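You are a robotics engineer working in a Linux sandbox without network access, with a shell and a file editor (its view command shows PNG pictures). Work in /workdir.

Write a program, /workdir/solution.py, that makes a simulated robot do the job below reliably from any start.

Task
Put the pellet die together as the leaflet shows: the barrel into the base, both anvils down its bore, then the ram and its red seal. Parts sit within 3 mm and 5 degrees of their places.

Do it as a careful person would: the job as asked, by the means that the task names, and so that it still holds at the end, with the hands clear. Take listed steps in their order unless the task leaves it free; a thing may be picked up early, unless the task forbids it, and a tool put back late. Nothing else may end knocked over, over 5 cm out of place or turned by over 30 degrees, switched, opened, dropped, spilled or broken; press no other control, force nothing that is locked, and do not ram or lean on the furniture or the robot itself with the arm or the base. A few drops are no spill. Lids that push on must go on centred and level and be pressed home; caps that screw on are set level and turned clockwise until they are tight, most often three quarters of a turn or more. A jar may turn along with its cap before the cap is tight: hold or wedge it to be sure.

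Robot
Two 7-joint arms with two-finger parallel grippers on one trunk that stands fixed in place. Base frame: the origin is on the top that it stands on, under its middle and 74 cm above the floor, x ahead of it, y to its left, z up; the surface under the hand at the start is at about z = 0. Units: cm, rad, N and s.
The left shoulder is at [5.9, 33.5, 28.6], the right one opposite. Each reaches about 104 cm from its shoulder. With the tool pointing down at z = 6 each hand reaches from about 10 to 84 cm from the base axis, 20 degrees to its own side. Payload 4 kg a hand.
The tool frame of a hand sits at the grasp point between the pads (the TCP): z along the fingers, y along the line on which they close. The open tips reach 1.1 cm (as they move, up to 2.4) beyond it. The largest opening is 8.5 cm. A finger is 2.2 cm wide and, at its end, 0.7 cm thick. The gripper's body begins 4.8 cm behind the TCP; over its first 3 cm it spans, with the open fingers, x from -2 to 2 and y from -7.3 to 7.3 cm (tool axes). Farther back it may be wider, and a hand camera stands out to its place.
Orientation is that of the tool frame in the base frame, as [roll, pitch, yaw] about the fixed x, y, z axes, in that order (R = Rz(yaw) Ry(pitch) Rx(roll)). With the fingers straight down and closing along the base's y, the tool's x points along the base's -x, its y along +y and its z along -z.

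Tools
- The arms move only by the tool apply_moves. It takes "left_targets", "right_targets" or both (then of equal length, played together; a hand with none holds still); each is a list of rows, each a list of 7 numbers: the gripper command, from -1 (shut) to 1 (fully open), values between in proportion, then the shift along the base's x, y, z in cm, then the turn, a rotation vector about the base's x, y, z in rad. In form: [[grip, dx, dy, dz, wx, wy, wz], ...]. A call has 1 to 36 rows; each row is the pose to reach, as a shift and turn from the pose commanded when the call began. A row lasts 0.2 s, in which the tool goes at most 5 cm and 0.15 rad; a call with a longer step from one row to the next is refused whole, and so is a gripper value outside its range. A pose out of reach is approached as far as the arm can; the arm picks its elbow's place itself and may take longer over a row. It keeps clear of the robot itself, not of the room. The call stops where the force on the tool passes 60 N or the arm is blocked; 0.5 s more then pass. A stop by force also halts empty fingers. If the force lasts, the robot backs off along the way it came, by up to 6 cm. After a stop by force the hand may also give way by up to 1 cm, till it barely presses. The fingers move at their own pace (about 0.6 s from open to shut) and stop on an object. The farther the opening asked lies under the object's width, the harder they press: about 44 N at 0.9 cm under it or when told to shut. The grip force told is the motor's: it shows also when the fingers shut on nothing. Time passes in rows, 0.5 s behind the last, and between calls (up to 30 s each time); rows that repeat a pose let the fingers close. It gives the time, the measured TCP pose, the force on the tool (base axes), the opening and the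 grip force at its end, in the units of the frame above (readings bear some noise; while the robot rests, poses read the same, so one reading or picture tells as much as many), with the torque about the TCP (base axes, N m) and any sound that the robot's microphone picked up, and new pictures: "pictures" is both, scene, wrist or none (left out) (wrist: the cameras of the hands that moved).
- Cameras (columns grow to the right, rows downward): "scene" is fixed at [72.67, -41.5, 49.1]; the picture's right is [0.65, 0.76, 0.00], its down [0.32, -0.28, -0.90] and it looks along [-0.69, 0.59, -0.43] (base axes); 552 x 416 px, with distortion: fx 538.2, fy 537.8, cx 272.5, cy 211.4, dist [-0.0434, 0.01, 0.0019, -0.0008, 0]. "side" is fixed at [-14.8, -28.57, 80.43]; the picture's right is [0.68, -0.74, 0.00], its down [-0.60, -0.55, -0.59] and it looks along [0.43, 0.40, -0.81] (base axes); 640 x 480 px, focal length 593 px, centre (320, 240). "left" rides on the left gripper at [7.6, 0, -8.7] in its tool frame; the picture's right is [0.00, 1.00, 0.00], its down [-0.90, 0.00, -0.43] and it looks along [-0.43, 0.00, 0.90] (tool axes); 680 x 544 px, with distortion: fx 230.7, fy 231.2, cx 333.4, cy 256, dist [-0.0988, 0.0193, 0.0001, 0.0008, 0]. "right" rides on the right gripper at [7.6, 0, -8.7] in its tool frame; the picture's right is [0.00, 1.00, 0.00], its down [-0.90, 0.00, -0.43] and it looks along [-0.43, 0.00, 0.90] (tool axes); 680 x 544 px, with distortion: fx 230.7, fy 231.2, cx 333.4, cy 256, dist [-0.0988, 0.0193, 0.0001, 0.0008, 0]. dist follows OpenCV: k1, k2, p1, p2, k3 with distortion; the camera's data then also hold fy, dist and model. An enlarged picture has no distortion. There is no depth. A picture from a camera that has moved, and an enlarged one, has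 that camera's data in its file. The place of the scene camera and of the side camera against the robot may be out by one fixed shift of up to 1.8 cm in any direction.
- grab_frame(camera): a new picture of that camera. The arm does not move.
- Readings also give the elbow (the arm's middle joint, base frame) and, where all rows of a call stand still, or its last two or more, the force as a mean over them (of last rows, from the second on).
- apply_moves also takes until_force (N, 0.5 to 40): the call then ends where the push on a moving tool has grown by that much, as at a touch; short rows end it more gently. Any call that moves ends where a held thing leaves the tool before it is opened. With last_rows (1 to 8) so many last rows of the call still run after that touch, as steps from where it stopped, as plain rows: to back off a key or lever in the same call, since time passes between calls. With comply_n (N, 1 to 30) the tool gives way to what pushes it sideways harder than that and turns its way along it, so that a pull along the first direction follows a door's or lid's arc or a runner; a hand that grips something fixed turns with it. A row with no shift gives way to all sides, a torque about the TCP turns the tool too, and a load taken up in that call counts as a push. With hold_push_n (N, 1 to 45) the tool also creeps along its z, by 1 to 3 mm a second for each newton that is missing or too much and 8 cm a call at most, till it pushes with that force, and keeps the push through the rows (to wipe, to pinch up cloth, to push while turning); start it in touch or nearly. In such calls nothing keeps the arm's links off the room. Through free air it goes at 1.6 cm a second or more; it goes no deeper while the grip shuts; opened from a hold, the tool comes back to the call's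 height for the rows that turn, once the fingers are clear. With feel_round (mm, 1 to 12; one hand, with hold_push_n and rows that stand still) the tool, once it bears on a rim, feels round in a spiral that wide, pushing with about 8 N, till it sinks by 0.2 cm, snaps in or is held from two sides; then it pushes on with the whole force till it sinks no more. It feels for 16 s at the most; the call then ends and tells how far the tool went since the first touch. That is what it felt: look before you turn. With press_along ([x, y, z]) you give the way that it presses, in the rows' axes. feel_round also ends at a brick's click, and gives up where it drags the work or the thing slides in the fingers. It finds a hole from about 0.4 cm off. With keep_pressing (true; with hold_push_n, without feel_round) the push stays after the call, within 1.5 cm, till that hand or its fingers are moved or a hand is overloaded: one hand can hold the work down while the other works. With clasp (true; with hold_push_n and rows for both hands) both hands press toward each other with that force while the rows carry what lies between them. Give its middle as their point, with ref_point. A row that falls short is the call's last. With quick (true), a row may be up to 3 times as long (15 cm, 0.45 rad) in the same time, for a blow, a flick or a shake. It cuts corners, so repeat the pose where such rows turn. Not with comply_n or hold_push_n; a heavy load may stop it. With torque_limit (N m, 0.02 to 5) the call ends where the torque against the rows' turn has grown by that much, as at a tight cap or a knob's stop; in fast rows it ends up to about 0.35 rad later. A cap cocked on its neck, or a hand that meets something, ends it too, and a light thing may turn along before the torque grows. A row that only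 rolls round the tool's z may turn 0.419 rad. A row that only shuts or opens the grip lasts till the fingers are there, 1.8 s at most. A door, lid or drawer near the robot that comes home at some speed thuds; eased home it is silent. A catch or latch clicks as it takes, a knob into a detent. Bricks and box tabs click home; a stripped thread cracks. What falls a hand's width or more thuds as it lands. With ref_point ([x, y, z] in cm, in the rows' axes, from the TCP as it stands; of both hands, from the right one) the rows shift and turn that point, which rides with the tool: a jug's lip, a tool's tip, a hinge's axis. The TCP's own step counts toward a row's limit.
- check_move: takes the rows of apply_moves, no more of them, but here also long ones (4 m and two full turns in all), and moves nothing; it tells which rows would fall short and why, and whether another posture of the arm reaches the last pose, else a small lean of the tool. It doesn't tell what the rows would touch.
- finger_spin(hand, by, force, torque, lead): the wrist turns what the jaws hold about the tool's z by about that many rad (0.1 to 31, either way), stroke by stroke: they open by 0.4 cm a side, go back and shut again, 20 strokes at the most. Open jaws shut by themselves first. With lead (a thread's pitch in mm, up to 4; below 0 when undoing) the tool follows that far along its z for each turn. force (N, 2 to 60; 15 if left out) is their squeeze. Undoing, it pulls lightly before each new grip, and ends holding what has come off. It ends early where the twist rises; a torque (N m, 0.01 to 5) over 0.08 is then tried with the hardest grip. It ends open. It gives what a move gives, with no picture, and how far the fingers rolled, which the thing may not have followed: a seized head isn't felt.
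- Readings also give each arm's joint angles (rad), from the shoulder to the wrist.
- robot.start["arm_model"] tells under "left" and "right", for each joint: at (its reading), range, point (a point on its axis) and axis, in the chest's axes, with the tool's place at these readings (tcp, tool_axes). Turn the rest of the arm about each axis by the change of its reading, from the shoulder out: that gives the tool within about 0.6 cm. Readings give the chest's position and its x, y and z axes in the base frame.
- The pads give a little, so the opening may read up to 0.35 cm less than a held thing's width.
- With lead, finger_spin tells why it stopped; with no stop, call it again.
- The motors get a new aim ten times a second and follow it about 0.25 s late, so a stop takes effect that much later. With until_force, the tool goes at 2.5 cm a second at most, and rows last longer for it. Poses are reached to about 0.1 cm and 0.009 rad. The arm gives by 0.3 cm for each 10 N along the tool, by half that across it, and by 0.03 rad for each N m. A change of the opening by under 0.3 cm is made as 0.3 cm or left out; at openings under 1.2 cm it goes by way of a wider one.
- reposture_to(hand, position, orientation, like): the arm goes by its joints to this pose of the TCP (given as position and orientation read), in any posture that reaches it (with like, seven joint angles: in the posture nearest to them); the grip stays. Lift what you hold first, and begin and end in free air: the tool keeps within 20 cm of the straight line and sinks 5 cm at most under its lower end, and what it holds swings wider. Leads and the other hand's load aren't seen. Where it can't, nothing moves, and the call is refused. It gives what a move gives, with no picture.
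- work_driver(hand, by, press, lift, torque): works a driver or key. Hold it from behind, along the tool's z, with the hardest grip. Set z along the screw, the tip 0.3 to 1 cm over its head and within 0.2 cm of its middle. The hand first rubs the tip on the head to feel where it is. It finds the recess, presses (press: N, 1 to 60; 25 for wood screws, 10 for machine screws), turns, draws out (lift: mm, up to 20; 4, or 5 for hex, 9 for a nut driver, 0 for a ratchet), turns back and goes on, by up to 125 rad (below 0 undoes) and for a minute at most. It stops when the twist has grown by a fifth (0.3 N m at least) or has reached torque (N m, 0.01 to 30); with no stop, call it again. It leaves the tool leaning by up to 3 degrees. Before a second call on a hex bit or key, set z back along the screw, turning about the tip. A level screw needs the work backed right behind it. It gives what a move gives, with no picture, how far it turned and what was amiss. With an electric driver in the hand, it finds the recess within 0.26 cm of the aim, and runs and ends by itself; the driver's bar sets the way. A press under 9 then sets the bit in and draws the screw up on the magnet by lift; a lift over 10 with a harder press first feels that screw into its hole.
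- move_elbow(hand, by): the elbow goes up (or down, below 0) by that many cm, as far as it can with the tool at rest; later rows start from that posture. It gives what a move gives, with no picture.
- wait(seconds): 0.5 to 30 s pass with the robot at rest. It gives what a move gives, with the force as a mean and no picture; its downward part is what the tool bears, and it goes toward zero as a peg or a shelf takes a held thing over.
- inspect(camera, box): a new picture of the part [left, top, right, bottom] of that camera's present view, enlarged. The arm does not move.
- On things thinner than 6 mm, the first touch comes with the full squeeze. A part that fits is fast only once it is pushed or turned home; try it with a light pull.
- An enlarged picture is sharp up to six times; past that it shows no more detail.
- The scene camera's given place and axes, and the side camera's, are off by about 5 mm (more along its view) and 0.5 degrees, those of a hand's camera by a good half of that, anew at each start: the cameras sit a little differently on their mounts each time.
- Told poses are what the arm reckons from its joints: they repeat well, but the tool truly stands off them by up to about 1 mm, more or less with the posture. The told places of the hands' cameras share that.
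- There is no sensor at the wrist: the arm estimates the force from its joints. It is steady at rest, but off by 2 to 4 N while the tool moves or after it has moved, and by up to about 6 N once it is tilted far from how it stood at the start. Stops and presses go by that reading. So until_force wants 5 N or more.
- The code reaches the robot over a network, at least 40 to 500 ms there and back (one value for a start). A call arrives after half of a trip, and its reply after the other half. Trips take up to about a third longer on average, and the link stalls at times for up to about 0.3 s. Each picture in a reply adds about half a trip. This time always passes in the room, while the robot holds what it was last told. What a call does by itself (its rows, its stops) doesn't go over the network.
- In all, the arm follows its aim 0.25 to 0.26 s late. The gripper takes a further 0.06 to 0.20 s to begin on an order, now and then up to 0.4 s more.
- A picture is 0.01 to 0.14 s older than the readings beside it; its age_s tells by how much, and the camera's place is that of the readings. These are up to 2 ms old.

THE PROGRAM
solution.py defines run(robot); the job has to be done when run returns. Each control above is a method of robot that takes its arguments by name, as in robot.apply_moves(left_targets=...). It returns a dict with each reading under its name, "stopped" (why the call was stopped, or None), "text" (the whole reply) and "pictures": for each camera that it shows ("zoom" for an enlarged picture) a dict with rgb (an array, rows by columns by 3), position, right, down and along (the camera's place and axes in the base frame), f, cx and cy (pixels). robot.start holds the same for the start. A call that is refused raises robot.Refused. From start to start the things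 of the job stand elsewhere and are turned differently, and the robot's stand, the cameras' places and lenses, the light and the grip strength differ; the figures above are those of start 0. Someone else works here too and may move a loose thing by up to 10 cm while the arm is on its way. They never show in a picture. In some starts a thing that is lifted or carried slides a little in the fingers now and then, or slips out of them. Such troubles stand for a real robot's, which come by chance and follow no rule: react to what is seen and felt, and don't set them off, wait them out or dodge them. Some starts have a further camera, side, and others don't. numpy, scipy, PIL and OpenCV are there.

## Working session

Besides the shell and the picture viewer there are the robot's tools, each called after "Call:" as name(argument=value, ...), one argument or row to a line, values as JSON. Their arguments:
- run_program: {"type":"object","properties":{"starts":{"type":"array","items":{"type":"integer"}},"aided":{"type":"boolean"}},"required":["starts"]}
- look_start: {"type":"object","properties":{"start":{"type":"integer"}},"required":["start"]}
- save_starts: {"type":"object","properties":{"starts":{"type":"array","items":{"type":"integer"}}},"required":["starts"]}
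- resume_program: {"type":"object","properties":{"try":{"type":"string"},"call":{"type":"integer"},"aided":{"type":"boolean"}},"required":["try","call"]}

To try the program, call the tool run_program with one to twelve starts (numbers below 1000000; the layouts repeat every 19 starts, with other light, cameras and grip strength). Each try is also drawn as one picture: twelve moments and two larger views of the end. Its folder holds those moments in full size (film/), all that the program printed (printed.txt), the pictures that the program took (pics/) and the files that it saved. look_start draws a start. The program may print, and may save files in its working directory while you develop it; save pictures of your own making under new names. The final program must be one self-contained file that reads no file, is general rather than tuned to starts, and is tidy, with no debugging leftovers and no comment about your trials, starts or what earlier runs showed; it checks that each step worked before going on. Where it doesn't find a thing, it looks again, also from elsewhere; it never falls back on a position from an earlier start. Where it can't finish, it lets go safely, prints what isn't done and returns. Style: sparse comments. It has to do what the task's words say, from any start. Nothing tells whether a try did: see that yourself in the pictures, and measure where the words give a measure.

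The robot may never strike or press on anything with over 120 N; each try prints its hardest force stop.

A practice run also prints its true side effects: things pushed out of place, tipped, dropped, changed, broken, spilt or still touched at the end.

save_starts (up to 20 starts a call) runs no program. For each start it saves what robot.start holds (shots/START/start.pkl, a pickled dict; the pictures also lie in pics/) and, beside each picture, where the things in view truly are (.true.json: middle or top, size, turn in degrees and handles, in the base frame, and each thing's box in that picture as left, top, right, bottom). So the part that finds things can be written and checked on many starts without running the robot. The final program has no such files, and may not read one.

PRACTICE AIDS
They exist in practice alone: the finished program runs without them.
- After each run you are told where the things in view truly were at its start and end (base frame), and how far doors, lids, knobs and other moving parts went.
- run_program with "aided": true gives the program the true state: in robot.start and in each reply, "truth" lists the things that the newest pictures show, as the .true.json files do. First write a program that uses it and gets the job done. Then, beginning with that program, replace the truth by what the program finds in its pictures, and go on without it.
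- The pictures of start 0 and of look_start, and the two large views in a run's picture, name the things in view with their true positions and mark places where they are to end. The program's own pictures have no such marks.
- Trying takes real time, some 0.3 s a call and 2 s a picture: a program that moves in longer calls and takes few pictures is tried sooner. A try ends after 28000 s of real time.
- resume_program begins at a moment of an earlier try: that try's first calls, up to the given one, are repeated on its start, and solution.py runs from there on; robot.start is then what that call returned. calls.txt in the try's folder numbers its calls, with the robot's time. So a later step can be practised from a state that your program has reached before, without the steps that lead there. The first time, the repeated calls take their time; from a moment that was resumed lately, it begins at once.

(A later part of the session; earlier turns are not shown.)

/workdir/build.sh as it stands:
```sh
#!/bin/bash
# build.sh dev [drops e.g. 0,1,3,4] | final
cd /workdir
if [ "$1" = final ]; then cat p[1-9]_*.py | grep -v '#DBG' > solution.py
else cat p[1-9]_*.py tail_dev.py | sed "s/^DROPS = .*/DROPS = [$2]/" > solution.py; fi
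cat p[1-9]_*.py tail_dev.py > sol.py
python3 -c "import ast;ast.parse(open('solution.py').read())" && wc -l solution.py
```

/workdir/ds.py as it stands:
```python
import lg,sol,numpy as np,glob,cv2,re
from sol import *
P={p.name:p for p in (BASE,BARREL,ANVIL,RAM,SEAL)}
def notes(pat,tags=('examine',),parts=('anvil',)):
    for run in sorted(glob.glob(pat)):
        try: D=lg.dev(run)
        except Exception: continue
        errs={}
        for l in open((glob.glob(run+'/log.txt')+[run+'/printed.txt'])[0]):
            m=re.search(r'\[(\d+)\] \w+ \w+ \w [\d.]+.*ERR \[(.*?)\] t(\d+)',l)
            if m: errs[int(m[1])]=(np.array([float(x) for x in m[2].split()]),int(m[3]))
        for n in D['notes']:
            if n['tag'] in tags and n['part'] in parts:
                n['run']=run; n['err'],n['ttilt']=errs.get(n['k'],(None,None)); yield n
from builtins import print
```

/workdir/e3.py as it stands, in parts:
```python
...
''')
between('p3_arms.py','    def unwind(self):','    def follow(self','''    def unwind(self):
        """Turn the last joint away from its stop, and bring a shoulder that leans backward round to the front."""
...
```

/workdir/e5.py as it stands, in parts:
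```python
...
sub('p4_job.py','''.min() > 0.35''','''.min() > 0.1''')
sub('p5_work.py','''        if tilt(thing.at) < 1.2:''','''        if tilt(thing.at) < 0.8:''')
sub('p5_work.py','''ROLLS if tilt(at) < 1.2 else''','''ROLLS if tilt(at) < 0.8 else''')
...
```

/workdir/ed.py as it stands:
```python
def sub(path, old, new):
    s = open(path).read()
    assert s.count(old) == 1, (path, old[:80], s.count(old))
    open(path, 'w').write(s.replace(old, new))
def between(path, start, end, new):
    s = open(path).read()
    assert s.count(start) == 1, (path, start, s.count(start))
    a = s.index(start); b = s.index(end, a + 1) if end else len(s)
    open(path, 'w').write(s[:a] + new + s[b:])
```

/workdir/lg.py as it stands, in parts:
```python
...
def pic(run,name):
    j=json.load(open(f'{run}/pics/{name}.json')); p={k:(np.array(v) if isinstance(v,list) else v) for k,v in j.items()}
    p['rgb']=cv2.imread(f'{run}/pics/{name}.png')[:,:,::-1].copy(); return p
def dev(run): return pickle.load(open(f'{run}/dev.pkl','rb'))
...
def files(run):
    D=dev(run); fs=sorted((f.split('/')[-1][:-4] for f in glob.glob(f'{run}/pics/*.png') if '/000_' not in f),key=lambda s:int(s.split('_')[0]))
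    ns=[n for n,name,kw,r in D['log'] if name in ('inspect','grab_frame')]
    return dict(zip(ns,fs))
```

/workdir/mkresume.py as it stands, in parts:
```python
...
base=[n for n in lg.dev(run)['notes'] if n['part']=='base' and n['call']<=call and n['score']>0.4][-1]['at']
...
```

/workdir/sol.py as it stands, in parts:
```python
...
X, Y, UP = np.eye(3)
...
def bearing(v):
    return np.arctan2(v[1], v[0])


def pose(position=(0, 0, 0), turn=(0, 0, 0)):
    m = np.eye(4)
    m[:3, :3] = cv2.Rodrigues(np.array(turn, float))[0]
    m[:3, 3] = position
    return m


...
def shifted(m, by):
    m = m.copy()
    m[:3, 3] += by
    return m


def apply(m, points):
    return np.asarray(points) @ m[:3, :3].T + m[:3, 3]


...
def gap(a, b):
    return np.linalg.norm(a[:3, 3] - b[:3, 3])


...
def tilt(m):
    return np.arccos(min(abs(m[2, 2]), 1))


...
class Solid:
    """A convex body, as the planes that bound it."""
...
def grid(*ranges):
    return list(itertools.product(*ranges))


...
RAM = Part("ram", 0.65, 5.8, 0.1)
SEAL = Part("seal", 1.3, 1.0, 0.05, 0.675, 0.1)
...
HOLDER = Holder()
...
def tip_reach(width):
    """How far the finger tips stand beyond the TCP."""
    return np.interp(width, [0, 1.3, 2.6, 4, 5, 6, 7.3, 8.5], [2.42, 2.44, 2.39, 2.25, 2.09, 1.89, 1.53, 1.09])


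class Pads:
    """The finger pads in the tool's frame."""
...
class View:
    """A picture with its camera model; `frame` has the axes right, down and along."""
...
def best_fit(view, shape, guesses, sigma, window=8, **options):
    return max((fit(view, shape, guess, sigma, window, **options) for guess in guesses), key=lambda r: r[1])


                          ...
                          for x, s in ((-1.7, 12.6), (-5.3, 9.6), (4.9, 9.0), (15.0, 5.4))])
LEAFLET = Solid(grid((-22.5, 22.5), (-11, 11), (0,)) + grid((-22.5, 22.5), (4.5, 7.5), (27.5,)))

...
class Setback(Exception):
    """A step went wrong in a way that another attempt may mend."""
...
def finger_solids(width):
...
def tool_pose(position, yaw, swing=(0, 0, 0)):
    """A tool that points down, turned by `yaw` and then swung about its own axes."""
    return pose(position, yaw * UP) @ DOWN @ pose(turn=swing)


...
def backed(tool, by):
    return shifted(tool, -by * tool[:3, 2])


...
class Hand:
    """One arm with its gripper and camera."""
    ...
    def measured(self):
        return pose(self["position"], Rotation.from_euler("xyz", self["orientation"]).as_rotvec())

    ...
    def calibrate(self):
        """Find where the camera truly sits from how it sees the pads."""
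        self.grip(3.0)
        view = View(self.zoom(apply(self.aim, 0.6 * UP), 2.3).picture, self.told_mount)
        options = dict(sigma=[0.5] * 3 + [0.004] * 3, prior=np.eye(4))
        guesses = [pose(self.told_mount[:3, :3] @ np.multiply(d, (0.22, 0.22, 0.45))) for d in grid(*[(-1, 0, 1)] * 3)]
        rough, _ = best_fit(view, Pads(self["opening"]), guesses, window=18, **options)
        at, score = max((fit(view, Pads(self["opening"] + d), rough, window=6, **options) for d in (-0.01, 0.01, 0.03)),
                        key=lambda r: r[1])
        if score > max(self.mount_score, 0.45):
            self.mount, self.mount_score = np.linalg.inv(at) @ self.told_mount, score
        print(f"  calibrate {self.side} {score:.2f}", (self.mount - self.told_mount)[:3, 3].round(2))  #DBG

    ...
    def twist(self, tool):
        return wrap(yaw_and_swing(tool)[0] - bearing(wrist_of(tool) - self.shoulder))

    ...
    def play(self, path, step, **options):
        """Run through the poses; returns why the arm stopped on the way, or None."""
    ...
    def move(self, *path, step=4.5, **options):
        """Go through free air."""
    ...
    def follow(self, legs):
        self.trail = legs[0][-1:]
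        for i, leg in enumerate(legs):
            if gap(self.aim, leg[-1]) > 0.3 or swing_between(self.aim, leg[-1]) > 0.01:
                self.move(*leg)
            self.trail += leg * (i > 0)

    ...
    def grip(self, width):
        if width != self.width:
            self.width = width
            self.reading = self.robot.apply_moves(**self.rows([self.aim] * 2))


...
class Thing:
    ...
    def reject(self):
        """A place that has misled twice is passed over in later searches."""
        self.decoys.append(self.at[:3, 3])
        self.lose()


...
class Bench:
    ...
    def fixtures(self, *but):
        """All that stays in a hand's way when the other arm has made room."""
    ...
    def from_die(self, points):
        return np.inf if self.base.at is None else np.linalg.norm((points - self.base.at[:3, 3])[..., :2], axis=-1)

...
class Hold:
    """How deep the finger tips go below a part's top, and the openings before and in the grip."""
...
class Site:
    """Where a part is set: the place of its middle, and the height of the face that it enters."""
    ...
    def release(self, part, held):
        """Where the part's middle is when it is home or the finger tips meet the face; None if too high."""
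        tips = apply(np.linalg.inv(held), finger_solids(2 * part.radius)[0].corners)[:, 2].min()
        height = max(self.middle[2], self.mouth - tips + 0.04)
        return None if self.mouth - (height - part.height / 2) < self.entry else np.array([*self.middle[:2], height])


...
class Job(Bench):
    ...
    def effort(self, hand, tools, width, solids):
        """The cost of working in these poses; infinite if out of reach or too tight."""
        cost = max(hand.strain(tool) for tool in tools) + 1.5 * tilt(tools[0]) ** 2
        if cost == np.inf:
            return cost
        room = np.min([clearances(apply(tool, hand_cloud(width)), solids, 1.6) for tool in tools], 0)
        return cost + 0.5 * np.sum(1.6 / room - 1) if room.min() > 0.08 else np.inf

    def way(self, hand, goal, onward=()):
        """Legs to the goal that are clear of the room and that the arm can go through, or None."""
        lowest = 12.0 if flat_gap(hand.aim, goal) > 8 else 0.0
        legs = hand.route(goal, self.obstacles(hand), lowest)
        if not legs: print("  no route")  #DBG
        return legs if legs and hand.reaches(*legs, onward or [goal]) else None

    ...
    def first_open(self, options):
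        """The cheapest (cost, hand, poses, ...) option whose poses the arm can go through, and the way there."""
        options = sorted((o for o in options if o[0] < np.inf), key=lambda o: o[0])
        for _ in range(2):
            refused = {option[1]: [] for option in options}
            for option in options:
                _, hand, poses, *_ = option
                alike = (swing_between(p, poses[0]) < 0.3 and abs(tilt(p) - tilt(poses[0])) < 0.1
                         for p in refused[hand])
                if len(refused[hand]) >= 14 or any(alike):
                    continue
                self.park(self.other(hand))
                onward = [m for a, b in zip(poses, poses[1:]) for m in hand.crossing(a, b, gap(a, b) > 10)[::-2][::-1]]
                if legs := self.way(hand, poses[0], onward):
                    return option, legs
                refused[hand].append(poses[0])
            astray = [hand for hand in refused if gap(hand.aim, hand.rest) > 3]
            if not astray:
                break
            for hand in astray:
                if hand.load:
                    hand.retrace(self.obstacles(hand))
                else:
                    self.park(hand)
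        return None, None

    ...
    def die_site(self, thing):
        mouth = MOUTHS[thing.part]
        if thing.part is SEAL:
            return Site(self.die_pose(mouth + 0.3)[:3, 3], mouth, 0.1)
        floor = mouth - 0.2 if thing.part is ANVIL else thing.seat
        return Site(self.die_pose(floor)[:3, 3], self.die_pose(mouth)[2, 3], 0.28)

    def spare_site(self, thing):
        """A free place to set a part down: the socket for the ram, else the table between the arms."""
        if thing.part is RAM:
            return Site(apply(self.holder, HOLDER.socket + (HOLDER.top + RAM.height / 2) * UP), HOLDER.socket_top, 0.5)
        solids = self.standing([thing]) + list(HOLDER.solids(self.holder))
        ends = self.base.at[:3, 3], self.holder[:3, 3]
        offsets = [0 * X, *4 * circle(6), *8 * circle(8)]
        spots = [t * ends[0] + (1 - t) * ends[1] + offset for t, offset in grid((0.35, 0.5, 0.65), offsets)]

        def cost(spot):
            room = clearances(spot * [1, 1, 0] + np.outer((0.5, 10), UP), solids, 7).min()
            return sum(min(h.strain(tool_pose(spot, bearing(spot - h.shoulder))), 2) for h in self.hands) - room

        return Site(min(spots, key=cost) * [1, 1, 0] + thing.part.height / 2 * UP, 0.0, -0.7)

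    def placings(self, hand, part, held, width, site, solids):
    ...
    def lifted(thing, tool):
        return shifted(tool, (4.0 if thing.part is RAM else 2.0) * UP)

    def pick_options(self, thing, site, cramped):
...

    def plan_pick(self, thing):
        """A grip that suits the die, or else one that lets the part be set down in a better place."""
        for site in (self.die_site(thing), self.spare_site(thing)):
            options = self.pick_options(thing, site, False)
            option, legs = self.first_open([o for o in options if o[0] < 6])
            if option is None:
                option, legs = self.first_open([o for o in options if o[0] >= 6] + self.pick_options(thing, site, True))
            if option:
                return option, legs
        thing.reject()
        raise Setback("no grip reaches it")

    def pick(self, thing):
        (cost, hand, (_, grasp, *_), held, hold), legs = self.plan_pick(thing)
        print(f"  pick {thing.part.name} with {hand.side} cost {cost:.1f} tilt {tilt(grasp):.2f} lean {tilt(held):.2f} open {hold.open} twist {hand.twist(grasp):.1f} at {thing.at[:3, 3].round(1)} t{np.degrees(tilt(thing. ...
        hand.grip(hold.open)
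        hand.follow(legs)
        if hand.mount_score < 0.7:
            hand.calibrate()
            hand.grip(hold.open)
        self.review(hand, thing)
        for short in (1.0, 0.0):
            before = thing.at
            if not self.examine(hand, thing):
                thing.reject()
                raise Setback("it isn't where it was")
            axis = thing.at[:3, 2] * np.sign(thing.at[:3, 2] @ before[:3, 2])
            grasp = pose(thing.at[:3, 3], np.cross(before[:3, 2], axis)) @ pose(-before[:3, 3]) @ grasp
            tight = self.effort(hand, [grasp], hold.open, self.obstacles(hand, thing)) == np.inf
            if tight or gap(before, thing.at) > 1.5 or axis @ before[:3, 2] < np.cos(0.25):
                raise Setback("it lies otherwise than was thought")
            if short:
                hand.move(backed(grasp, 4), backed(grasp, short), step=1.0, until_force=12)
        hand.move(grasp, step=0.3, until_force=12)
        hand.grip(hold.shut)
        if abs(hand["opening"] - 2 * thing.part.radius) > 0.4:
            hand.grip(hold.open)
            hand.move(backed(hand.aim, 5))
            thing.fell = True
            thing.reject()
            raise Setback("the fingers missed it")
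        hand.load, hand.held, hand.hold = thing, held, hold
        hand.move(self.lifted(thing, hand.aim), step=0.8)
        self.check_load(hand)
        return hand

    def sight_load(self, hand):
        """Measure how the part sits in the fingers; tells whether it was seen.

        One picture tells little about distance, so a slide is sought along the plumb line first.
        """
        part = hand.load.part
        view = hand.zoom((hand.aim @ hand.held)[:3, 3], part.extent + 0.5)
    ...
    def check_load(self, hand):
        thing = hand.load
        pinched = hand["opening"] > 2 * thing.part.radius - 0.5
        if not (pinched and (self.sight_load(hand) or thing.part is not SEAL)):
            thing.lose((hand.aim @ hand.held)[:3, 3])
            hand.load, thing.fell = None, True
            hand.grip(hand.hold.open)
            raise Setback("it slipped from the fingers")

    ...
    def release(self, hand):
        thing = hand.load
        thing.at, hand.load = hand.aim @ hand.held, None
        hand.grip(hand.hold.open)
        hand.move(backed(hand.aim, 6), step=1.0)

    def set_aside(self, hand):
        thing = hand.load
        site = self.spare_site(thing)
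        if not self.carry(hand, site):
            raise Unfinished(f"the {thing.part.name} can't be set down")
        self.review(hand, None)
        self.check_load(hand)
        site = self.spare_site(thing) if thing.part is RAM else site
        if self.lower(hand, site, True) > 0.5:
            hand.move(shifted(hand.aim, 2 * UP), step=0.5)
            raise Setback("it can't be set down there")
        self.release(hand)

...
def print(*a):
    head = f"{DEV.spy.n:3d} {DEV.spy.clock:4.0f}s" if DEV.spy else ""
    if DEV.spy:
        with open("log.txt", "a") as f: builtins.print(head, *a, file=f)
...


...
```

```bash
cd /workdir && cat mkresume.py && python3 - <<'E'
from ed import *
sub('p2_scene.py','LEAFLET = Solid(grid((-22.5, 22.5), (-11, 11), (0,)) + grid((-22.5, 22.5), (4.5, 7.5), (27.5,)))',
 'LEAFLET = Solid([(x, y, z) for x in (-22.5, 22.5) for y, z in ((-9.2, 0), (-9.2, 2), (4.3, 27.5), (7.5, 27.5), (11, 0))])')
sub('p3_arms.py','''        guesses = [pose(self.told_mount[:3, :3] @ np.multiply(d, (0.22, 0.22, 0.45))) for d in grid(*[(-1, 0, 1)] * 3)]
        rough, _ = best_fit(view, Pads(self["opening"]), guesses, window=18, **options)
''','''        for aside in (np.arange(-1, 2), np.arange(-4, 5)):
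            guesses = [pose(self.told_mount[:3, :3] @ d) for d in grid(0.22 * aside, 0.22 * aside, (-0.6, 0, 0.6))]
            rough, score = best_fit(view, Pads(self["opening"]), guesses, window=18, **options)
            if score > 0.65:
                break
''')
f='p5_work.py'
sub(f,'''    def spare_site(self, thing):
        """A free place to set a part down: the socket for the ram, else the table between the arms."""
        if thing.part is RAM:
            return Site(apply(self.holder, HOLDER.socket + (HOLDER.top + RAM.height / 2) * UP), HOLDER.socket_top, 0.5)
        solids''','''    def spare_site(self, thing):
        if thing.part is RAM:
            return Site(apply(self.holder, HOLDER.socket + (HOLDER.top + RAM.height / 2) * UP), HOLDER.socket_top, 0.5)
        return Site(self.free_spot(thing) + thing.part.height / 2 * UP, 0.0, -0.7)

    def free_spot(self, thing):
        """A place on the table with room round it, which both arms reach."""
        solids''')
sub(f,'''        return Site(min(spots, key=cost) * [1, 1, 0] + thing.part.height / 2 * UP, 0.0, -0.7)
''','''        return min(spots, key=cost) * [1, 1, 0]
''')
between(f,'    def plan_pick(self, thing):','        hand.grip(hold.open)\n        hand.follow(legs)\n        if hand.mount_score','''    def pick(self, thing):
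        """Take the part in a grip that suits the die, or else in one that lets it be set down in a better place."""
        for site in (self.die_site(thing), self.spare_site(thing)):
            options = self.pick_options(thing, site, False)
            option, legs = self.first_open([o for o in options if o[0] < 6])
            if option is None:
                option, legs = self.first_open([o for o in options if o[0] >= 6] + self.pick_options(thing, site, True))
            if option:
                self.seize(thing, option, legs, 2 * thing.part.radius)
                self.check_load(option[1])
                return option[1]
        if tilt(thing.at) > 0.8 and self.draw_out(thing):
            raise Setback("it needs another grip")
        thing.reject()
        raise Setback("no grip reaches it")

    def draw_out(self, thing):
        """Take a lying part by its ends out of a corner and lay it down in the open; tells whether a hand can."""
        part, solids, options = thing.part, self.fixtures(thing), []
        hold, middle = Hold(0, part.height + 1.4, 0), thing.at[:3, 3]
        carry = self.free_spot(thing) + (part.radius + 2) * UP - middle
        for hand, side, lean, offset in grid(self.hands, (1, -1), (0, 0.2, -0.2), (0, 0.45, -0.45, 0.8, -0.8)):
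            tool = tool_pose(middle, bearing(thing.at[:3, 2]) + side * np.pi / 2, lean * Y)
            tool = tool @ pose((offset, 0, -tip_reach(part.height)))
            tips = apply(tool, finger_solids(part.height)[0].corners)[:, 2].min()
            tool = backed(tool, middle[2] - min(0.8 * part.radius, 1) - tips)
            poses = [backed(tool, 5), tool, self.lifted(thing, tool), shifted(tool, carry)]
            cost = self.effort(hand, poses, hold.open, solids) + 2 * abs(offset) + 2 * abs(lean)
            options.append((cost, hand, poses, np.linalg.inv(tool) @ thing.at, hold))
        option, legs = self.first_open(options)
        if option:
            _, hand, poses, *_ = option
            try:
                self.seize(thing, option, legs, part.height)
                hand.follow(self.way(hand, poses[-1]) or [[hand.aim]])
            finally:
                self.put_down(hand)
        return option is not None

    def seize(self, thing, option, legs, width):
        """Close in on the part by sight, shut the fingers on it and lift it."""
        cost, hand, (_, grasp, *_), held, hold = option
        print(f"  pick {thing.part.name} with {hand.side} cost {cost:.1f} tilt {tilt(grasp):.2f} lean {tilt(held):.2f} open {hold.open} twist {hand.twist(grasp):.1f} at {thing.at[:3, 3].round(1)} t{np.degrees(tilt(thing.at)):.0f}")  #DBG
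''')
sub(f,'''        if abs(hand["opening"] - 2 * thing.part.radius) > 0.4:''','''        if abs(hand["opening"] - width) > 0.4:''')
sub(f,'''        hand.move(self.lifted(thing, hand.aim), step=0.8)
        self.check_load(hand)
        return hand
''','''        hand.move(self.lifted(thing, hand.aim), step=0.8)
''')
sub(f,'''            hand.load, thing.fell = None, True
''','''            hand.load, thing.fell = None, True
            thing.entered = thing.part in (RAM, SEAL) and self.from_die(thing.last) < 5
''')
sub(f,'''    def set_aside(self, hand):
''','''    def put_down(self, hand):
        """Lower what the hand holds till it meets what lies under it, and let go."""
        if hand.load:
            hand.play([shifted(hand.aim, -(hand.aim @ hand.held)[2, 3] * UP)], 0.15, until_force=8)
            self.release(hand)

    def set_aside(self, hand):
''')
sub(f,'''                if hand.load:
                    hand.play([shifted(hand.aim, -hand.aim[2, 3] * UP)], 0.5, until_force=8)
                    self.release(hand)
''','''                self.put_down(hand)
''')
E
./build.sh dev; cat > t_cal2.py <<'E'
import lg,glob,time,sys,numpy as np,sol
from sol import *
from builtins import print
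from multiprocessing import Pool
class R:
    def __init__(s,start): s.start=start
def one(a):
    run,side,k=a
    D=lg.dev(run); F=lg.files(run)
    n,name,kw,r=next(x for x in D['log'] if x[1]=='inspect' and x[2]['camera']==side)
    prev=[x for x in D['log'] if x[0]<n and f'{side}_opening' in x[3]][-1][3]
    p=lg.pic(run,F[n]); lens=lg.pic(run,f'000_{side}')
    h=Hand.__new__(Hand); h.side=side; h.reading=prev; h.aim=h.measured(); h.mount_score=0
    told=np.linalg.inv(h.aim)@View(p).frame
    h.grip=lambda w:None; h.zoom=lambda *a:View(p)
    sol.print=lambda *a:None
    out=[]
    h.mount=h.told_mount=told; t=time.time(); h.calibrate(); base=h.mount.copy(); s0=h.mount_score; t0=time.time()-t
    rng=np.random.default_rng(k)
    for i in range(3):
        h.mount=h.told_mount=shifted(base,rng.normal(0,1,3)*0.45); h.mount_score=0
        d=(h.mount-base)[:3,3]; h.calibrate()
        out.append(f'{d@base[:3,:3]} {h.mount_score:.2f} e{gap(h.mount,base):.2f}')
    return f'{run[5:]} {side[0]} {s0:.2f} {(base-told)[:3,3]@base[:3,:3]} {t0:.1f}s | '+' | '.join(out)
jobs=[(r,s,i*2+j) for i,r in enumerate(sorted(glob.glob('runs/02[23]_start*'))) for j,s in enumerate(('left','right'))]
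with Pool(4) as P:
    for l in P.imap(one,jobs): print(l)
E
nproc; OMP_NUM_THREADS=1 python3 t_cal2.py
```

```text
# mkresume.py RUN CALL SEATED [entered|fell]: solution.py that resumes with the state preset
import sys,pickle,subprocess
from ds import *
run,call,seated=sys.argv[1],int(sys.argv[2]),int(sys.argv[3]); flag=sys.argv[4:] 
subprocess.run(['./build.sh','dev'])
st=pickle.load(open(f"shots/{int(run.split('start')[1])%19}/start.pkl",'rb'))
base=[n for n in lg.dev(run)['notes'] if n['part']=='base' and n['call']<=call and n['score']>0.4][-1]['at']
tolist=lambda o: {k:tolist(v) for k,v in o.items()} if isinstance(o,dict) else np.asarray(o).tolist()
open('solution.py','a').write(f'''

class Resumed:
    def __init__(self, robot):
        self.robot, self.Refused = robot, robot.Refused
        self.start = dict(robot.wait(seconds=0.5), arm_model={tolist(st['arm_model'])})
        self.start["chest position"] = {tolist(st['chest position'])}
        self.start["pictures"] = {{c: robot.grab_frame(camera=c)["pictures"][c] for c in ("left", "right", "scene")}}
    def __getattr__(self, name): return getattr(self.robot, name)
dev_run, plain_init = run, Job.__init__
def init(self, robot):
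    plain_init(self, robot)
    self.base.at = np.array({base.tolist()})
    todo = self.pieces[{seated}:]
    for t in self.pieces[:{seated}]: t.seated = True
    for f in {flag}: setattr(todo[0], f, True)
    plain_find, plain_scan = self.find, self.scan
    keep = lambda ts: [t for t in ts if not t.entered and (t is self.base or not t.seated)]
    self.find = lambda ts, **k: plain_find(keep(ts), **k)
    self.scan = lambda h, ts, o: plain_scan(h, keep(ts), o)
Job.__init__ = init
def run(robot): dev_run(Resumed(robot))
''')
2002 solution.py
2
022_start21 l 0.78 [ 0.28  0.2  -0.37] 0.9s | [-0.06 -0.17  0.24] 0.80 e0.01 | [-0.24 -0.11  0.13] 0.80 e0.01 | [ 0.43 -0.39 -0.54] 0.80 e0.01
022_start21 r 0.91 [ 0.38  0.12 -0.39] 6.9s | [ 0.37 -0.2   0.07] 0.92 e0.00 | [0.41 0.44 0.43] 0.92 e0.00 | [0.26 0.15 0.25] 0.92 e0.00
022_start24 l 0.96 [-0.04 -0.18  0.21] 0.8s | [-0.24  0.   -0.2 ] 0.96 e0.00 | [0.81 0.77 0.94] 0.96 e0.00 | [0.35 0.08 0.18] 0.96 e0.00
022_start24 r 0.94 [-0.19  0.07  0.17] 0.8s | [-1.15 -0.91 -0.22] 0.00 e1.48 | [-0.2   0.27  0.02] 0.97 e0.02 | [-0.1   0.99  0.04] 0.97 e0.02
022_start30 l 0.79 [0.19 0.19 0.09] 0.8s | [-0.08 -0.06  0.8 ] 0.83 e0.02 | [-0.74 -0.27 -0.13] 0.83 e0.02 | [ 0.07  0.56 -0.53] 0.82 e0.02
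022_start30 r 0.93 [-0.07  0.04 -0.36] 0.8s | [-0.6   0.37  0.06] 0.96 e0.02 | [ 0.51 -0.19 -0.04] 0.96 e0.02 | [-0.35  0.08  0.41] 0.96 e0.02
022_start32 l 0.84 [-0.36 -0.11 -0.28] 0.8s | [ 0.8   0.07 -1.24] 0.00 e1.48 | [ 0.46 -0.2   0.58] 0.88 e0.02 | [ 0.67 -0.32 -0.01] 0.88 e0.02
022_start32 r 0.91 [-0.14  0.24 -0.1 ] 0.8s | [ 0.13  0.05 -0.11] 0.93 e0.00 | [-0.2   0.55 -0.23] 0.93 e0.00 | [ 0.6   0.07 -0.21] 0.93 e0.00
022_start33 l 0.91 [0.03 0.08 0.01] 0.8s | [-0.6   0.97 -0.22] 0.93 e0.01 | [-1.04  0.18 -0.01] 0.93 e0.01 | [0.4  0.2  0.57] 0.93 e0.01
022_start33 r 0.92 [ 0.09 -0.21  0.22] 0.8s | [ 0.11  0.65 -0.52] 0.93 e0.01 | [ 0.51 -0.18 -0.31] 0.93 e0.01 | [ 0.11 -0.1  -0.24] 0.93 e0.01
022_start34 l 0.96 [-0.35  0.03 -0.05] 0.9s | [-0.32  0.6  -0.1 ] 0.97 e0.01 | [-0.11 -0.13 -0.  ] 0.97 e0.01 | [ 0.39 -0.44  0.03] 0.97 e0.01
022_start34 r 0.93 [ 0.04  0.07 -0.16] 0.8s | [ 0.61 -0.25  0.49] 0.95 e0.01 | [-0.13  0.31 -0.12] 0.95 e0.01 | [-0.03 -0.38  0.19] 0.95 e0.01
022_start35 l 0.82 [ 0.36  0.06 -0.22] 0.8s | [ 0.47 -0.14  0.3 ] 0.84 e0.01 | [ 0.73 -0.06 -0.63] 0.84 e0.01 | [-0.59  0.28  0.08] 0.84 e0.01
022_start35 r 0.95 [-0.1   0.05 -0.37] 0.8s | [-1.38 -0.93  0.04] 0.00 e1.67 | [ 0.59 -0.1   0.14] 0.96 e0.01 | [ 0.01 -0.64 -0.56] 0.96 e0.01
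022_start36 l 0.91 [ 0.01  0.16 -0.76] 0.8s | [-0.44  0.02 -0.77] 0.92 e0.01 | [-0.16  0.95  1.07] 0.55 e2.27 | [ 0.23 -0.21  0.41] 0.92 e0.01
022_start36 r 0.83 [ 0.17  0.22 -0.27] 0.8s | [-0.42  0.51  0.44] 0.85 e0.01 | [0.24 0.06 0.43] 0.85 e0.01 | [0.46 0.7  0.04] 0.85 e0.01
022_start37 l 0.89 [ 0.28 -0.17  0.17] 0.8s | [0.28 0.04 0.54] 0.90 e0.07 | [ 0.82 -0.35 -0.35] 0.90 e0.07 | [-0.16  0.05 -0.68] 0.90 e0.07
022_start37 r 0.88 [-0.16  0.28  0.44] 0.8s | [ 0.15 -0.34 -0.43] 0.91 e0.01 | [-0.85  0.51  0.25] 0.91 e0.02 | [-0.39  0.37  0.07] 0.91 e0.01
022_start38 l 0.76 [-0.16  0.25  0.02] 0.8s | [-0.51  0.05  0.36] 0.77 e0.01 | [0.91 0.27 0.59] 0.77 e0.01 | [ 0.26 -0.16  0.72] 0.77 e0.01
022_start38 r 0.86 [ 0.19 -0.34 -0.01] 0.8s | [0.45 0.07 0.24] 0.88 e0.01 | [ 0.3   0.53 -0.47] 0.88 e0.01 | [-0.25 -0.36  0.14] 0.88 e0.01
022_start39 l 0.84 [-0.11 -0.01  0.09] 0.8s | [ 0.54 -0.12  0.64] 0.87 e0.02 | [ 0.19 -0.03 -0.26] 0.87 e0.08 | [-0.41  0.56 -0.23] 0.87 e0.08
022_start39 r 0.93 [0.16 0.33 0.09] 0.9s | [ 0.68  0.2  -0.79] 0.94 e0.01 | [-0.02 -0.53 -0.65] 0.94 e0.01 | [-0.49  0.37  0.06] 0.94 e0.01
022_start40 l 0.94 [-0.07  0.17 -0.58] 0.8s | [-0.54  0.82 -0.26] 0.95 e0.01 | [ 0.65  0.56 -0.53] 0.95 e0.01 | [ 0.57 -0.32 -0.33] 0.96 e0.01
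022_start40 r 0.91 [-0.15  0.22 -0.61] 0.8s | [ 0.1  -0.21 -0.13] 0.92 e0.01 | [ 0.2   1.35 -0.42] 0.00 e1.43 | [ 0.27 -0.53  0.16] 0.92 e0.01
023_start41 l 0.80 [-0.58  0.27  0.18] 6.8s | [ 0.15 -0.32 -0.73] 0.86 e0.01 | [-0.15  0.12 -0.06] 0.86 e0.01 | [-0.58 -0.43  0.28] 0.86 e0.01
023_start41 r 0.90 [ 0.03 -0.05 -0.04] 0.8s | [-0.   -0.04 -0.28] 0.91 e0.01 | [0.01 0.75 0.82] 0.91 e0.01 | [-0.24 -0.86  0.7 ] 0.91 e0.01
023_start42 l 0.82 [ 0.17 -0.   -0.11] 0.8s | [-1.36  0.56  0.84] 0.00 e1.69 | [ 0.6  -0.55 -0.48] 0.82 e0.01 | [-0.13 -0.24  0.57] 0.82 e0.00
023_start42 r 0.95 [-0.21 -0.06  0.49] 0.8s | [ 0.35 -0.7   0.15] 0.96 e0.01 | [0.39 0.47 0.14] 0.96 e0.01 | [ 0.5   0.16 -0.14] 0.96 e0.01
023_start43 l 0.88 [ 0.11 -0.09  0.46] 0.8s | [0.06 0.54 0.14] 0.94 e0.03 | [0.13 0.03 0.48] 0.94 e0.03 | [-0.53 -0.08  0.17] 0.94 e0.03
023_start43 r 0.93 [ 0.02 -0.01  0.18] 0.8s | [0.02 0.19 0.01] 0.94 e0.01 | [ 0.03  0.11 -0.06] 0.94 e0.01 | [-0.02 -0.23  0.17] 0.94 e0.01
023_start44 l 0.91 [-0.33  0.03 -0.57] 0.8s | [ 0.33 -0.45 -0.7 ] 0.95 e0.03 | [-0.13 -0.37  1.  ] 0.95 e0.03 | [0.62 0.36 0.23] 0.95 e0.03
023_start44 r 0.89 [ 0.17 -0.16  0.46] 0.9s | [0.12 0.04 0.32] 0.91 e0.01 | [0.35 0.35 0.29] 0.91 e0.01 | [ 0.12 -0.54  0.32] 0.90 e0.01
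023_start45 l 0.96 [-0.08  0.17 -0.21] 0.8s | [ 0.34 -0.36 -0.19] 0.96 e0.01 | [-0.29  0.09 -0.87] 0.00 e0.92 | [ 0.21 -0.28 -1.16] 0.00 e1.22
023_start45 r 0.87 [-0.17 -0.07 -0.15] 0.8s | [-0.25 -0.28  0.16] 0.87 e0.00 | [-0.71 -0.21  0.4 ] 0.87 e0.00 | [ 0.28 -0.32  0.77] 0.88 e0.00
023_start46 l 0.88 [-0.27 -0.14 -0.21] 0.9s | [-0.56 -0.48  1.06] 0.49 e0.72 | [ 0.29 -0.16 -0.18] 0.90 e0.01 | [ 0.15 -0.06  0.07] 0.90 e0.01
023_start46 r 0.91 [-0.03 -0.22  0.18] 0.8s | [0.35 0.24 0.69] 0.94 e0.01 | [ 0.65 -0.3  -0.14] 0.94 e0.01 | [-0.03  0.48  0.47] 0.94 e0.01
023_start47 l 0.91 [-0.13  0.17  0.14] 0.8s | [-0.13  0.5   0.11] 0.91 e0.01 | [0.5  0.07 0.1 ] 0.91 e0.01 | [ 0.    0.03 -0.43] 0.91 e0.01
023_start47 r 0.93 [0.05 0.05 0.02] 0.8s | [-0.21 -0.11 -0.71] 0.93 e0.01 | [ 0.43 -0.37  0.09] 0.93 e0.01 | [-0.69  0.92  0.74] 0.93 e0.01
023_start48 l 0.90 [-0.39  0.02  0.05] 0.8s | [ 0.06 -0.64 -0.17] 0.92 e0.01 | [ 0.2  -0.65  0.45] 0.92 e0.01 | [0.41 0.45 0.26] 0.92 e0.01
023_start48 r 0.92 [-0.01  0.18  0.38] 0.8s | [ 0.13 -0.05  0.07] 0.94 e0.01 | [-0.53  0.29  0.31] 0.94 e0.01 | [ 0.86 -0.06 -0.33] 0.94 e0.01
```

```bash
cd /workdir && python3 - <<'E'
from ed import *
sub('p3_arms.py','''        for aside in (np.arange(-1, 2), np.arange(-4, 5)):
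            guesses = [pose(self.told_mount[:3, :3] @ d) for d in grid(0.22 * aside, 0.22 * aside, (-0.6, 0, 0.6))]
''','''        for counts in ((1, 1, 1), (5, 5, 2)):
            offsets = np.multiply(grid(*(range(-n, n + 1) for n in counts)), (0.22, 0.22, 0.5))
            guesses = [pose(self.told_mount[:3, :3] @ offset) for offset in offsets]
''')
E
./build.sh dev; OMP_NUM_THREADS=1 python3 t_cal2.py | awk '{print}' | grep -E "0\.00 e|0\.[4-6][0-9] e|e0\.[1-9]|e[1-9]|start41"; python3 mkresume.py runs/023_start46 157 3 fell; grep -n "^15[5-8]\|^ *15[5-8]" runs/023_start46/calls.txt
```

```text
2003 solution.py
022_start32 l 0.84 [-0.36 -0.11 -0.28] 0.8s | [ 0.8   0.07 -1.24] 0.00 e1.48 | [ 0.46 -0.2   0.58] 0.88 e0.02 | [ 0.67 -0.32 -0.01] 0.88 e0.02
022_start35 r 0.95 [-0.1   0.05 -0.37] 0.8s | [-1.38 -0.93  0.04] 0.00 e1.67 | [ 0.59 -0.1   0.14] 0.96 e0.01 | [ 0.01 -0.64 -0.56] 0.96 e0.01
023_start41 l 0.80 [-0.58  0.27  0.18] 15.9s | [ 0.15 -0.32 -0.73] 0.86 e0.01 | [-0.15  0.12 -0.06] 0.86 e0.01 | [-0.58 -0.43  0.28] 0.86 e0.01
023_start41 r 0.90 [ 0.03 -0.05 -0.04] 0.8s | [-0.   -0.04 -0.28] 0.91 e0.01 | [0.01 0.75 0.82] 0.91 e0.01 | [-0.24 -0.86  0.7 ] 0.91 e0.01
023_start42 l 0.82 [ 0.17 -0.   -0.11] 0.8s | [-1.36  0.56  0.84] 0.00 e1.69 | [ 0.6  -0.55 -0.48] 0.82 e0.01 | [-0.13 -0.24  0.57] 0.82 e0.00
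2003 solution.py
155:155 250.3 s apply_moves
156:156 250.6 s inspect
157:157 251.1 s check_move
158:158 252.6 s apply_moves
```

```bash
cd /workdir && sed -n 155,166p runs/023_start46/calls.txt; grep -n "" runs/023_start42/calls.txt | sed -n 190,200p
```

```text
155 250.3 s apply_moves
156 250.6 s inspect
157 251.1 s check_move
158 252.6 s apply_moves
159 254.2 s apply_moves
160 255.7 s apply_moves
161 256.1 s check_move
162 258.2 s apply_moves
163 259.7 s apply_moves
164 260.0 s grab_frame
165 260.5 s inspect
166 262.0 s inspect
190:190 298.8 s inspect
191:191 299.2 s check_move
192:192 300.4 s apply_moves
193:193 304.3 s apply_moves
194:194 305.8 s apply_moves
195:195 307.2 s apply_moves
196:196 307.5 s check_move
197:197 309.5 s apply_moves
198:198 311.1 s apply_moves
199:199 311.2 s grab_frame
200:200 312.3 s inspect
```

Call:
resume_program(
  try="023_start46",
  call=163,
  aided=true,
)

```text
start 46: the program ran to its end; ended at 573 s after 144 calls; force stops 0; side effects: none; picture: runs/024_start46/film.png
truly, at the start (base frame, cm): die base middle [23.9, 13.5, 1.2], turned 80.0 degrees; die barrel middle [27.1, -9.7, 2.5], turned -128.0 degrees; die anvil middle [13.1, -8.1, 0.5], turned 127.0 degrees; die anvil middle [14.7, -21.4, 0.5], turned -179.0 degrees; die ram middle [22.5, -16.5, 3.7], turned -90.0 degrees; ram seal middle [19.2, -21.2, 0.5], turned -1.0 degrees; pellet die leaflet middle [48.9, 2.7, 13.3], turned -77.0 degrees; die parts holder middle [20.0, -10.5, 1.2], turned -90.0 degrees; lens wipe box middle [64.0, -36.0, 3.5], turned -97.0 degrees
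truly, at the end (base frame, cm): die base middle [23.9, 13.5, 1.2], turned 80.0 degrees; die barrel middle [24.9, 13.3, 3.6], turned -104.0 degrees; die anvil middle [24.9, 13.3, 3.1], turned 134.0 degrees; die anvil middle [25.0, 13.3, 2.1], turned -153.0 degrees; die ram middle [24.9, 13.3, 6.5], turned 146.0 degrees; ram seal middle [25.0, 13.3, 6.1], turned 29.0 degrees
 62  423s Trying the ram again: it needs another grip.
140  573s real 448 s, cpu 106 s
```

```bash
cd /workdir && grep -v "holder " runs/024_start46/log.txt | cut -c1-190 | head -90
```

```text
  3  265s   calibrate left 0.79 [ 0.13 -0.43 -0.12]
  8  279s   calibrate right 0.90 [0.21 0.1  0.22]
 15  287s    [1] examine ram l 0.11 [ 22.35 -16.58   3.7 ] tilt 0.0 41px/cm  ERR [-18.65  -6.58   3.1 ] t90
 16  287s     comb seal [ 19.2 -21.3   0.5] 0.72 fallen False
 17  287s    [2] examine seal l 0.77 [ 19.18 -21.27   0.5 ] tilt 0.0 37px/cm  ERR [-0.02 -0.07  0.  ] t0
 22  287s   look 0 at [ 20. -10.   1.] for ['ram']
 27  334s    [3] examine ram l 0.08 [ 21.4  -16.29   3.7 ] tilt 0.0 47px/cm  ERR [-19.6   -6.29   3.1 ] t90
 32  334s   look 1 at [ 38. -12.   1.] for ['ram']
 36  369s    [4] examine ram l 0.10 [ 23.96 -17.5    3.7 ] tilt 0.0 42px/cm  ERR [-17.04  -7.5    3.1 ] t90
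 42  369s     comb ram [ 41.1 -10.1   0.7] 0.54 fallen True
 43  369s    [5] examine ram l 0.54 [ 41.02 -10.11   0.66] tilt 90.0 45px/cm  ERR [ 0.02 -0.11  0.06] t90
 44  369s   pick ram with left cost 4.1 tilt 0.20 lean 1.57 open 7.199999999999999 twist -1.8 at [ 41.  -10.1   0.7] t90
 50  400s    [6] examine ram l 0.54 [ 41.04 -10.2    0.65] tilt 89.9 71px/cm  ERR [ 0.04 -0.2   0.05] t90
 52  403s    [7] examine ram l 0.58 [ 41.04 -10.17   0.66] tilt 89.9 72px/cm  ERR [ 0.04 -0.17  0.06] t90
 62  423s Trying the ram again: it needs another grip.
 68  436s   pick ram with right cost 7.6 tilt 0.87 lean 0.70 open 3.0 twist 1.5 at [31.2  4.9  0.7] t90
 73  450s    [8] examine ram r 0.71 [31.19  5.03  0.67] tilt 89.6 71px/cm  ERR [-0.11  0.03  0.07] t90
 75  453s    [9] examine ram r 0.69 [31.25  5.05  0.67] tilt 89.6 71px/cm  ERR [-0.05  0.05  0.07] t90
 79  459s    [10] held ram r 0.63 [31.23  5.01  4.62] tilt 89.9 78px/cm slid [ 0.02  0.03 -0.02] 0.2  ERR [-0.07  0.01  0.02] t90
 85  470s    [11] examine base r 0.62 [24.92 13.4   1.2 ] tilt 0.0 55px/cm  ERR [ 0.04  0.08 -0.  ] t0
 86  470s    [12] held ram r 0.58 [25.1  13.19 10.04] tilt 0.5 78px/cm slid [-0.  0. -0.] 0.2  ERR [-0.1   0.09  0.04] t0
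 88  478s   lower: None [-3.3 -0.2  5.9]
 89  478s    [13] held ram r 0.58 [24.89 13.45  6.49] tilt 0.8 77px/cm slid [-0.01 -0.01  0.  ] 0.2  ERR [-0.01  0.15  0.09] t0
 89  478s   short -0.01 of entry 2.00
 92  483s    [14] examine base r 0.56 [24.93 13.42  1.21] tilt 0.0 56px/cm  ERR [0.05 0.09 0.01] t0
 93  483s    [15] on_axis ram r 0.71 [24.93 13.42  6.51] tilt 0.2 64px/cm  ERR [-0.07  0.12  0.01] t0
 93  483s The ram is in place.
 99  500s   pick seal with left cost 1.7 tilt 0.00 lean 0.00 open 4.2 twist -0.2 at [ 19.2 -21.3   0.5] t0
105  514s    [16] examine seal l 0.84 [ 19.31 -21.22   0.51] tilt 0.0 77px/cm  ERR [ 0.11 -0.02  0.01] t0
107  518s    [17] examine seal l 0.81 [ 19.32 -21.22   0.52] tilt 0.0 96px/cm  ERR [ 0.12 -0.02  0.02] t0
111  523s    [18] held seal l 0.79 [ 19.28 -21.26   2.49] tilt 1.2 103px/cm slid [-0.01  0.   -0.01] 0.8  ERR [ 0.18 -0.06  0.09] t0
115  530s    [19] examine base l 0.57 [25.03 13.3   1.19] tilt 0.0 51px/cm  ERR [ 0.14 -0.03 -0.01] t0
116  530s    [20] held seal l 0.77 [24.87 13.48 11.49] tilt 0.0 103px/cm slid [-0. -0. -0.] 0.0  ERR [ 0.07 -0.02 -0.01] t1
118  535s   lower: None [ 0.  -0.4  1.9]
119  535s    [21] held seal l 0.79 [25.08 13.31  9.74] tilt 0.3 103px/cm slid [-0.01  0.    0.04] 0.0  ERR [0.08 0.01 0.04] t1
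119  535s   short 0.05 of entry 0.21
122  540s    [22] examine base l 0.56 [25.03 13.29  1.21] tilt 0.0 52px/cm  ERR [ 0.14 -0.03  0.01] t0
123  540s    [23] on_axis seal l 0.84 [25.07 13.27  9.75] tilt 0.8 74px/cm  ERR [ 0.07 -0.03  0.05] t1
128  546s    [24] examine base l 0.55 [25.02 13.33  1.22] tilt 0.0 51px/cm  ERR [0.14 0.   0.02] t0
131  557s   press short 0.03 lean 0.00 [-3.2  0.   9.7] 1.7 None
132  558s   press short -0.04 lean 0.00 [-3.6  1.3 20.3] 1.8 None
133  559s   press short -0.04 lean 0.00 [-4.3  1.7 25.9] 1.8 None
135  562s    [25] examine base l 0.57 [25.03 13.31  1.2 ] tilt 0.0 51px/cm  ERR [ 0.14 -0.02  0.  ] t0
136  562s    [26] on_axis seal l 0.76 [25.05 13.28  6.14] tilt 0.4 67px/cm  ERR [ 0.05 -0.02  0.04] t0
136  562s The seal is in place.
140  573s real 448 s, cpu 106 s
```

```bash
cd /workdir && python3 mkresume.py runs/023_start42 192 3 entered fell
```

```text
2003 solution.py
```

Call:
resume_program(
  try="023_start42",
  call=198,
  aided=true,
)

```text
start 42: the program ran to its end; ended at 407 s after 70 calls; force stops 0; side effects: none; picture: runs/025_start42/film.png
truly, at the start (base frame, cm): die base middle [19.6, 10.6, 1.2], turned 64.0 degrees; die barrel middle [12.6, -7.9, 2.5], turned -146.0 degrees; die anvil middle [23.0, -17.0, 1.3], turned 12.0 degrees; die anvil middle [8.9, -24.7, 0.5], turned 120.0 degrees; die ram middle [22.5, -21.5, 3.7], turned -90.0 degrees; ram seal middle [21.2, -26.5, 0.5], turned 22.0 degrees; pellet die leaflet middle [46.2, 7.3, 13.3], turned -76.0 degrees; die parts holder middle [20.0, -15.5, 1.2], turned -90.0 degrees; lens wipe box middle [64.0, -41.0, 3.5], turned -97.0 degrees
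truly, at the end (base frame, cm): die base middle [19.6, 10.6, 1.2], turned 64.0 degrees; die barrel middle [20.5, 10.1, 3.6], turned -122.0 degrees; die anvil middle [20.5, 10.1, 2.1], turned -174.0 degrees; die anvil middle [20.5, 10.2, 3.1], turned 129.0 degrees; die ram middle [20.5, 10.1, 6.5], turned -78.0 degrees; ram seal middle [20.6, 10.1, 6.1], turned 37.0 degrees
 66  407s real 115 s, cpu 11 s
```

```bash
cd /workdir
./build.sh dev 0,1,3,4
```

```text
2003 solution.py
```

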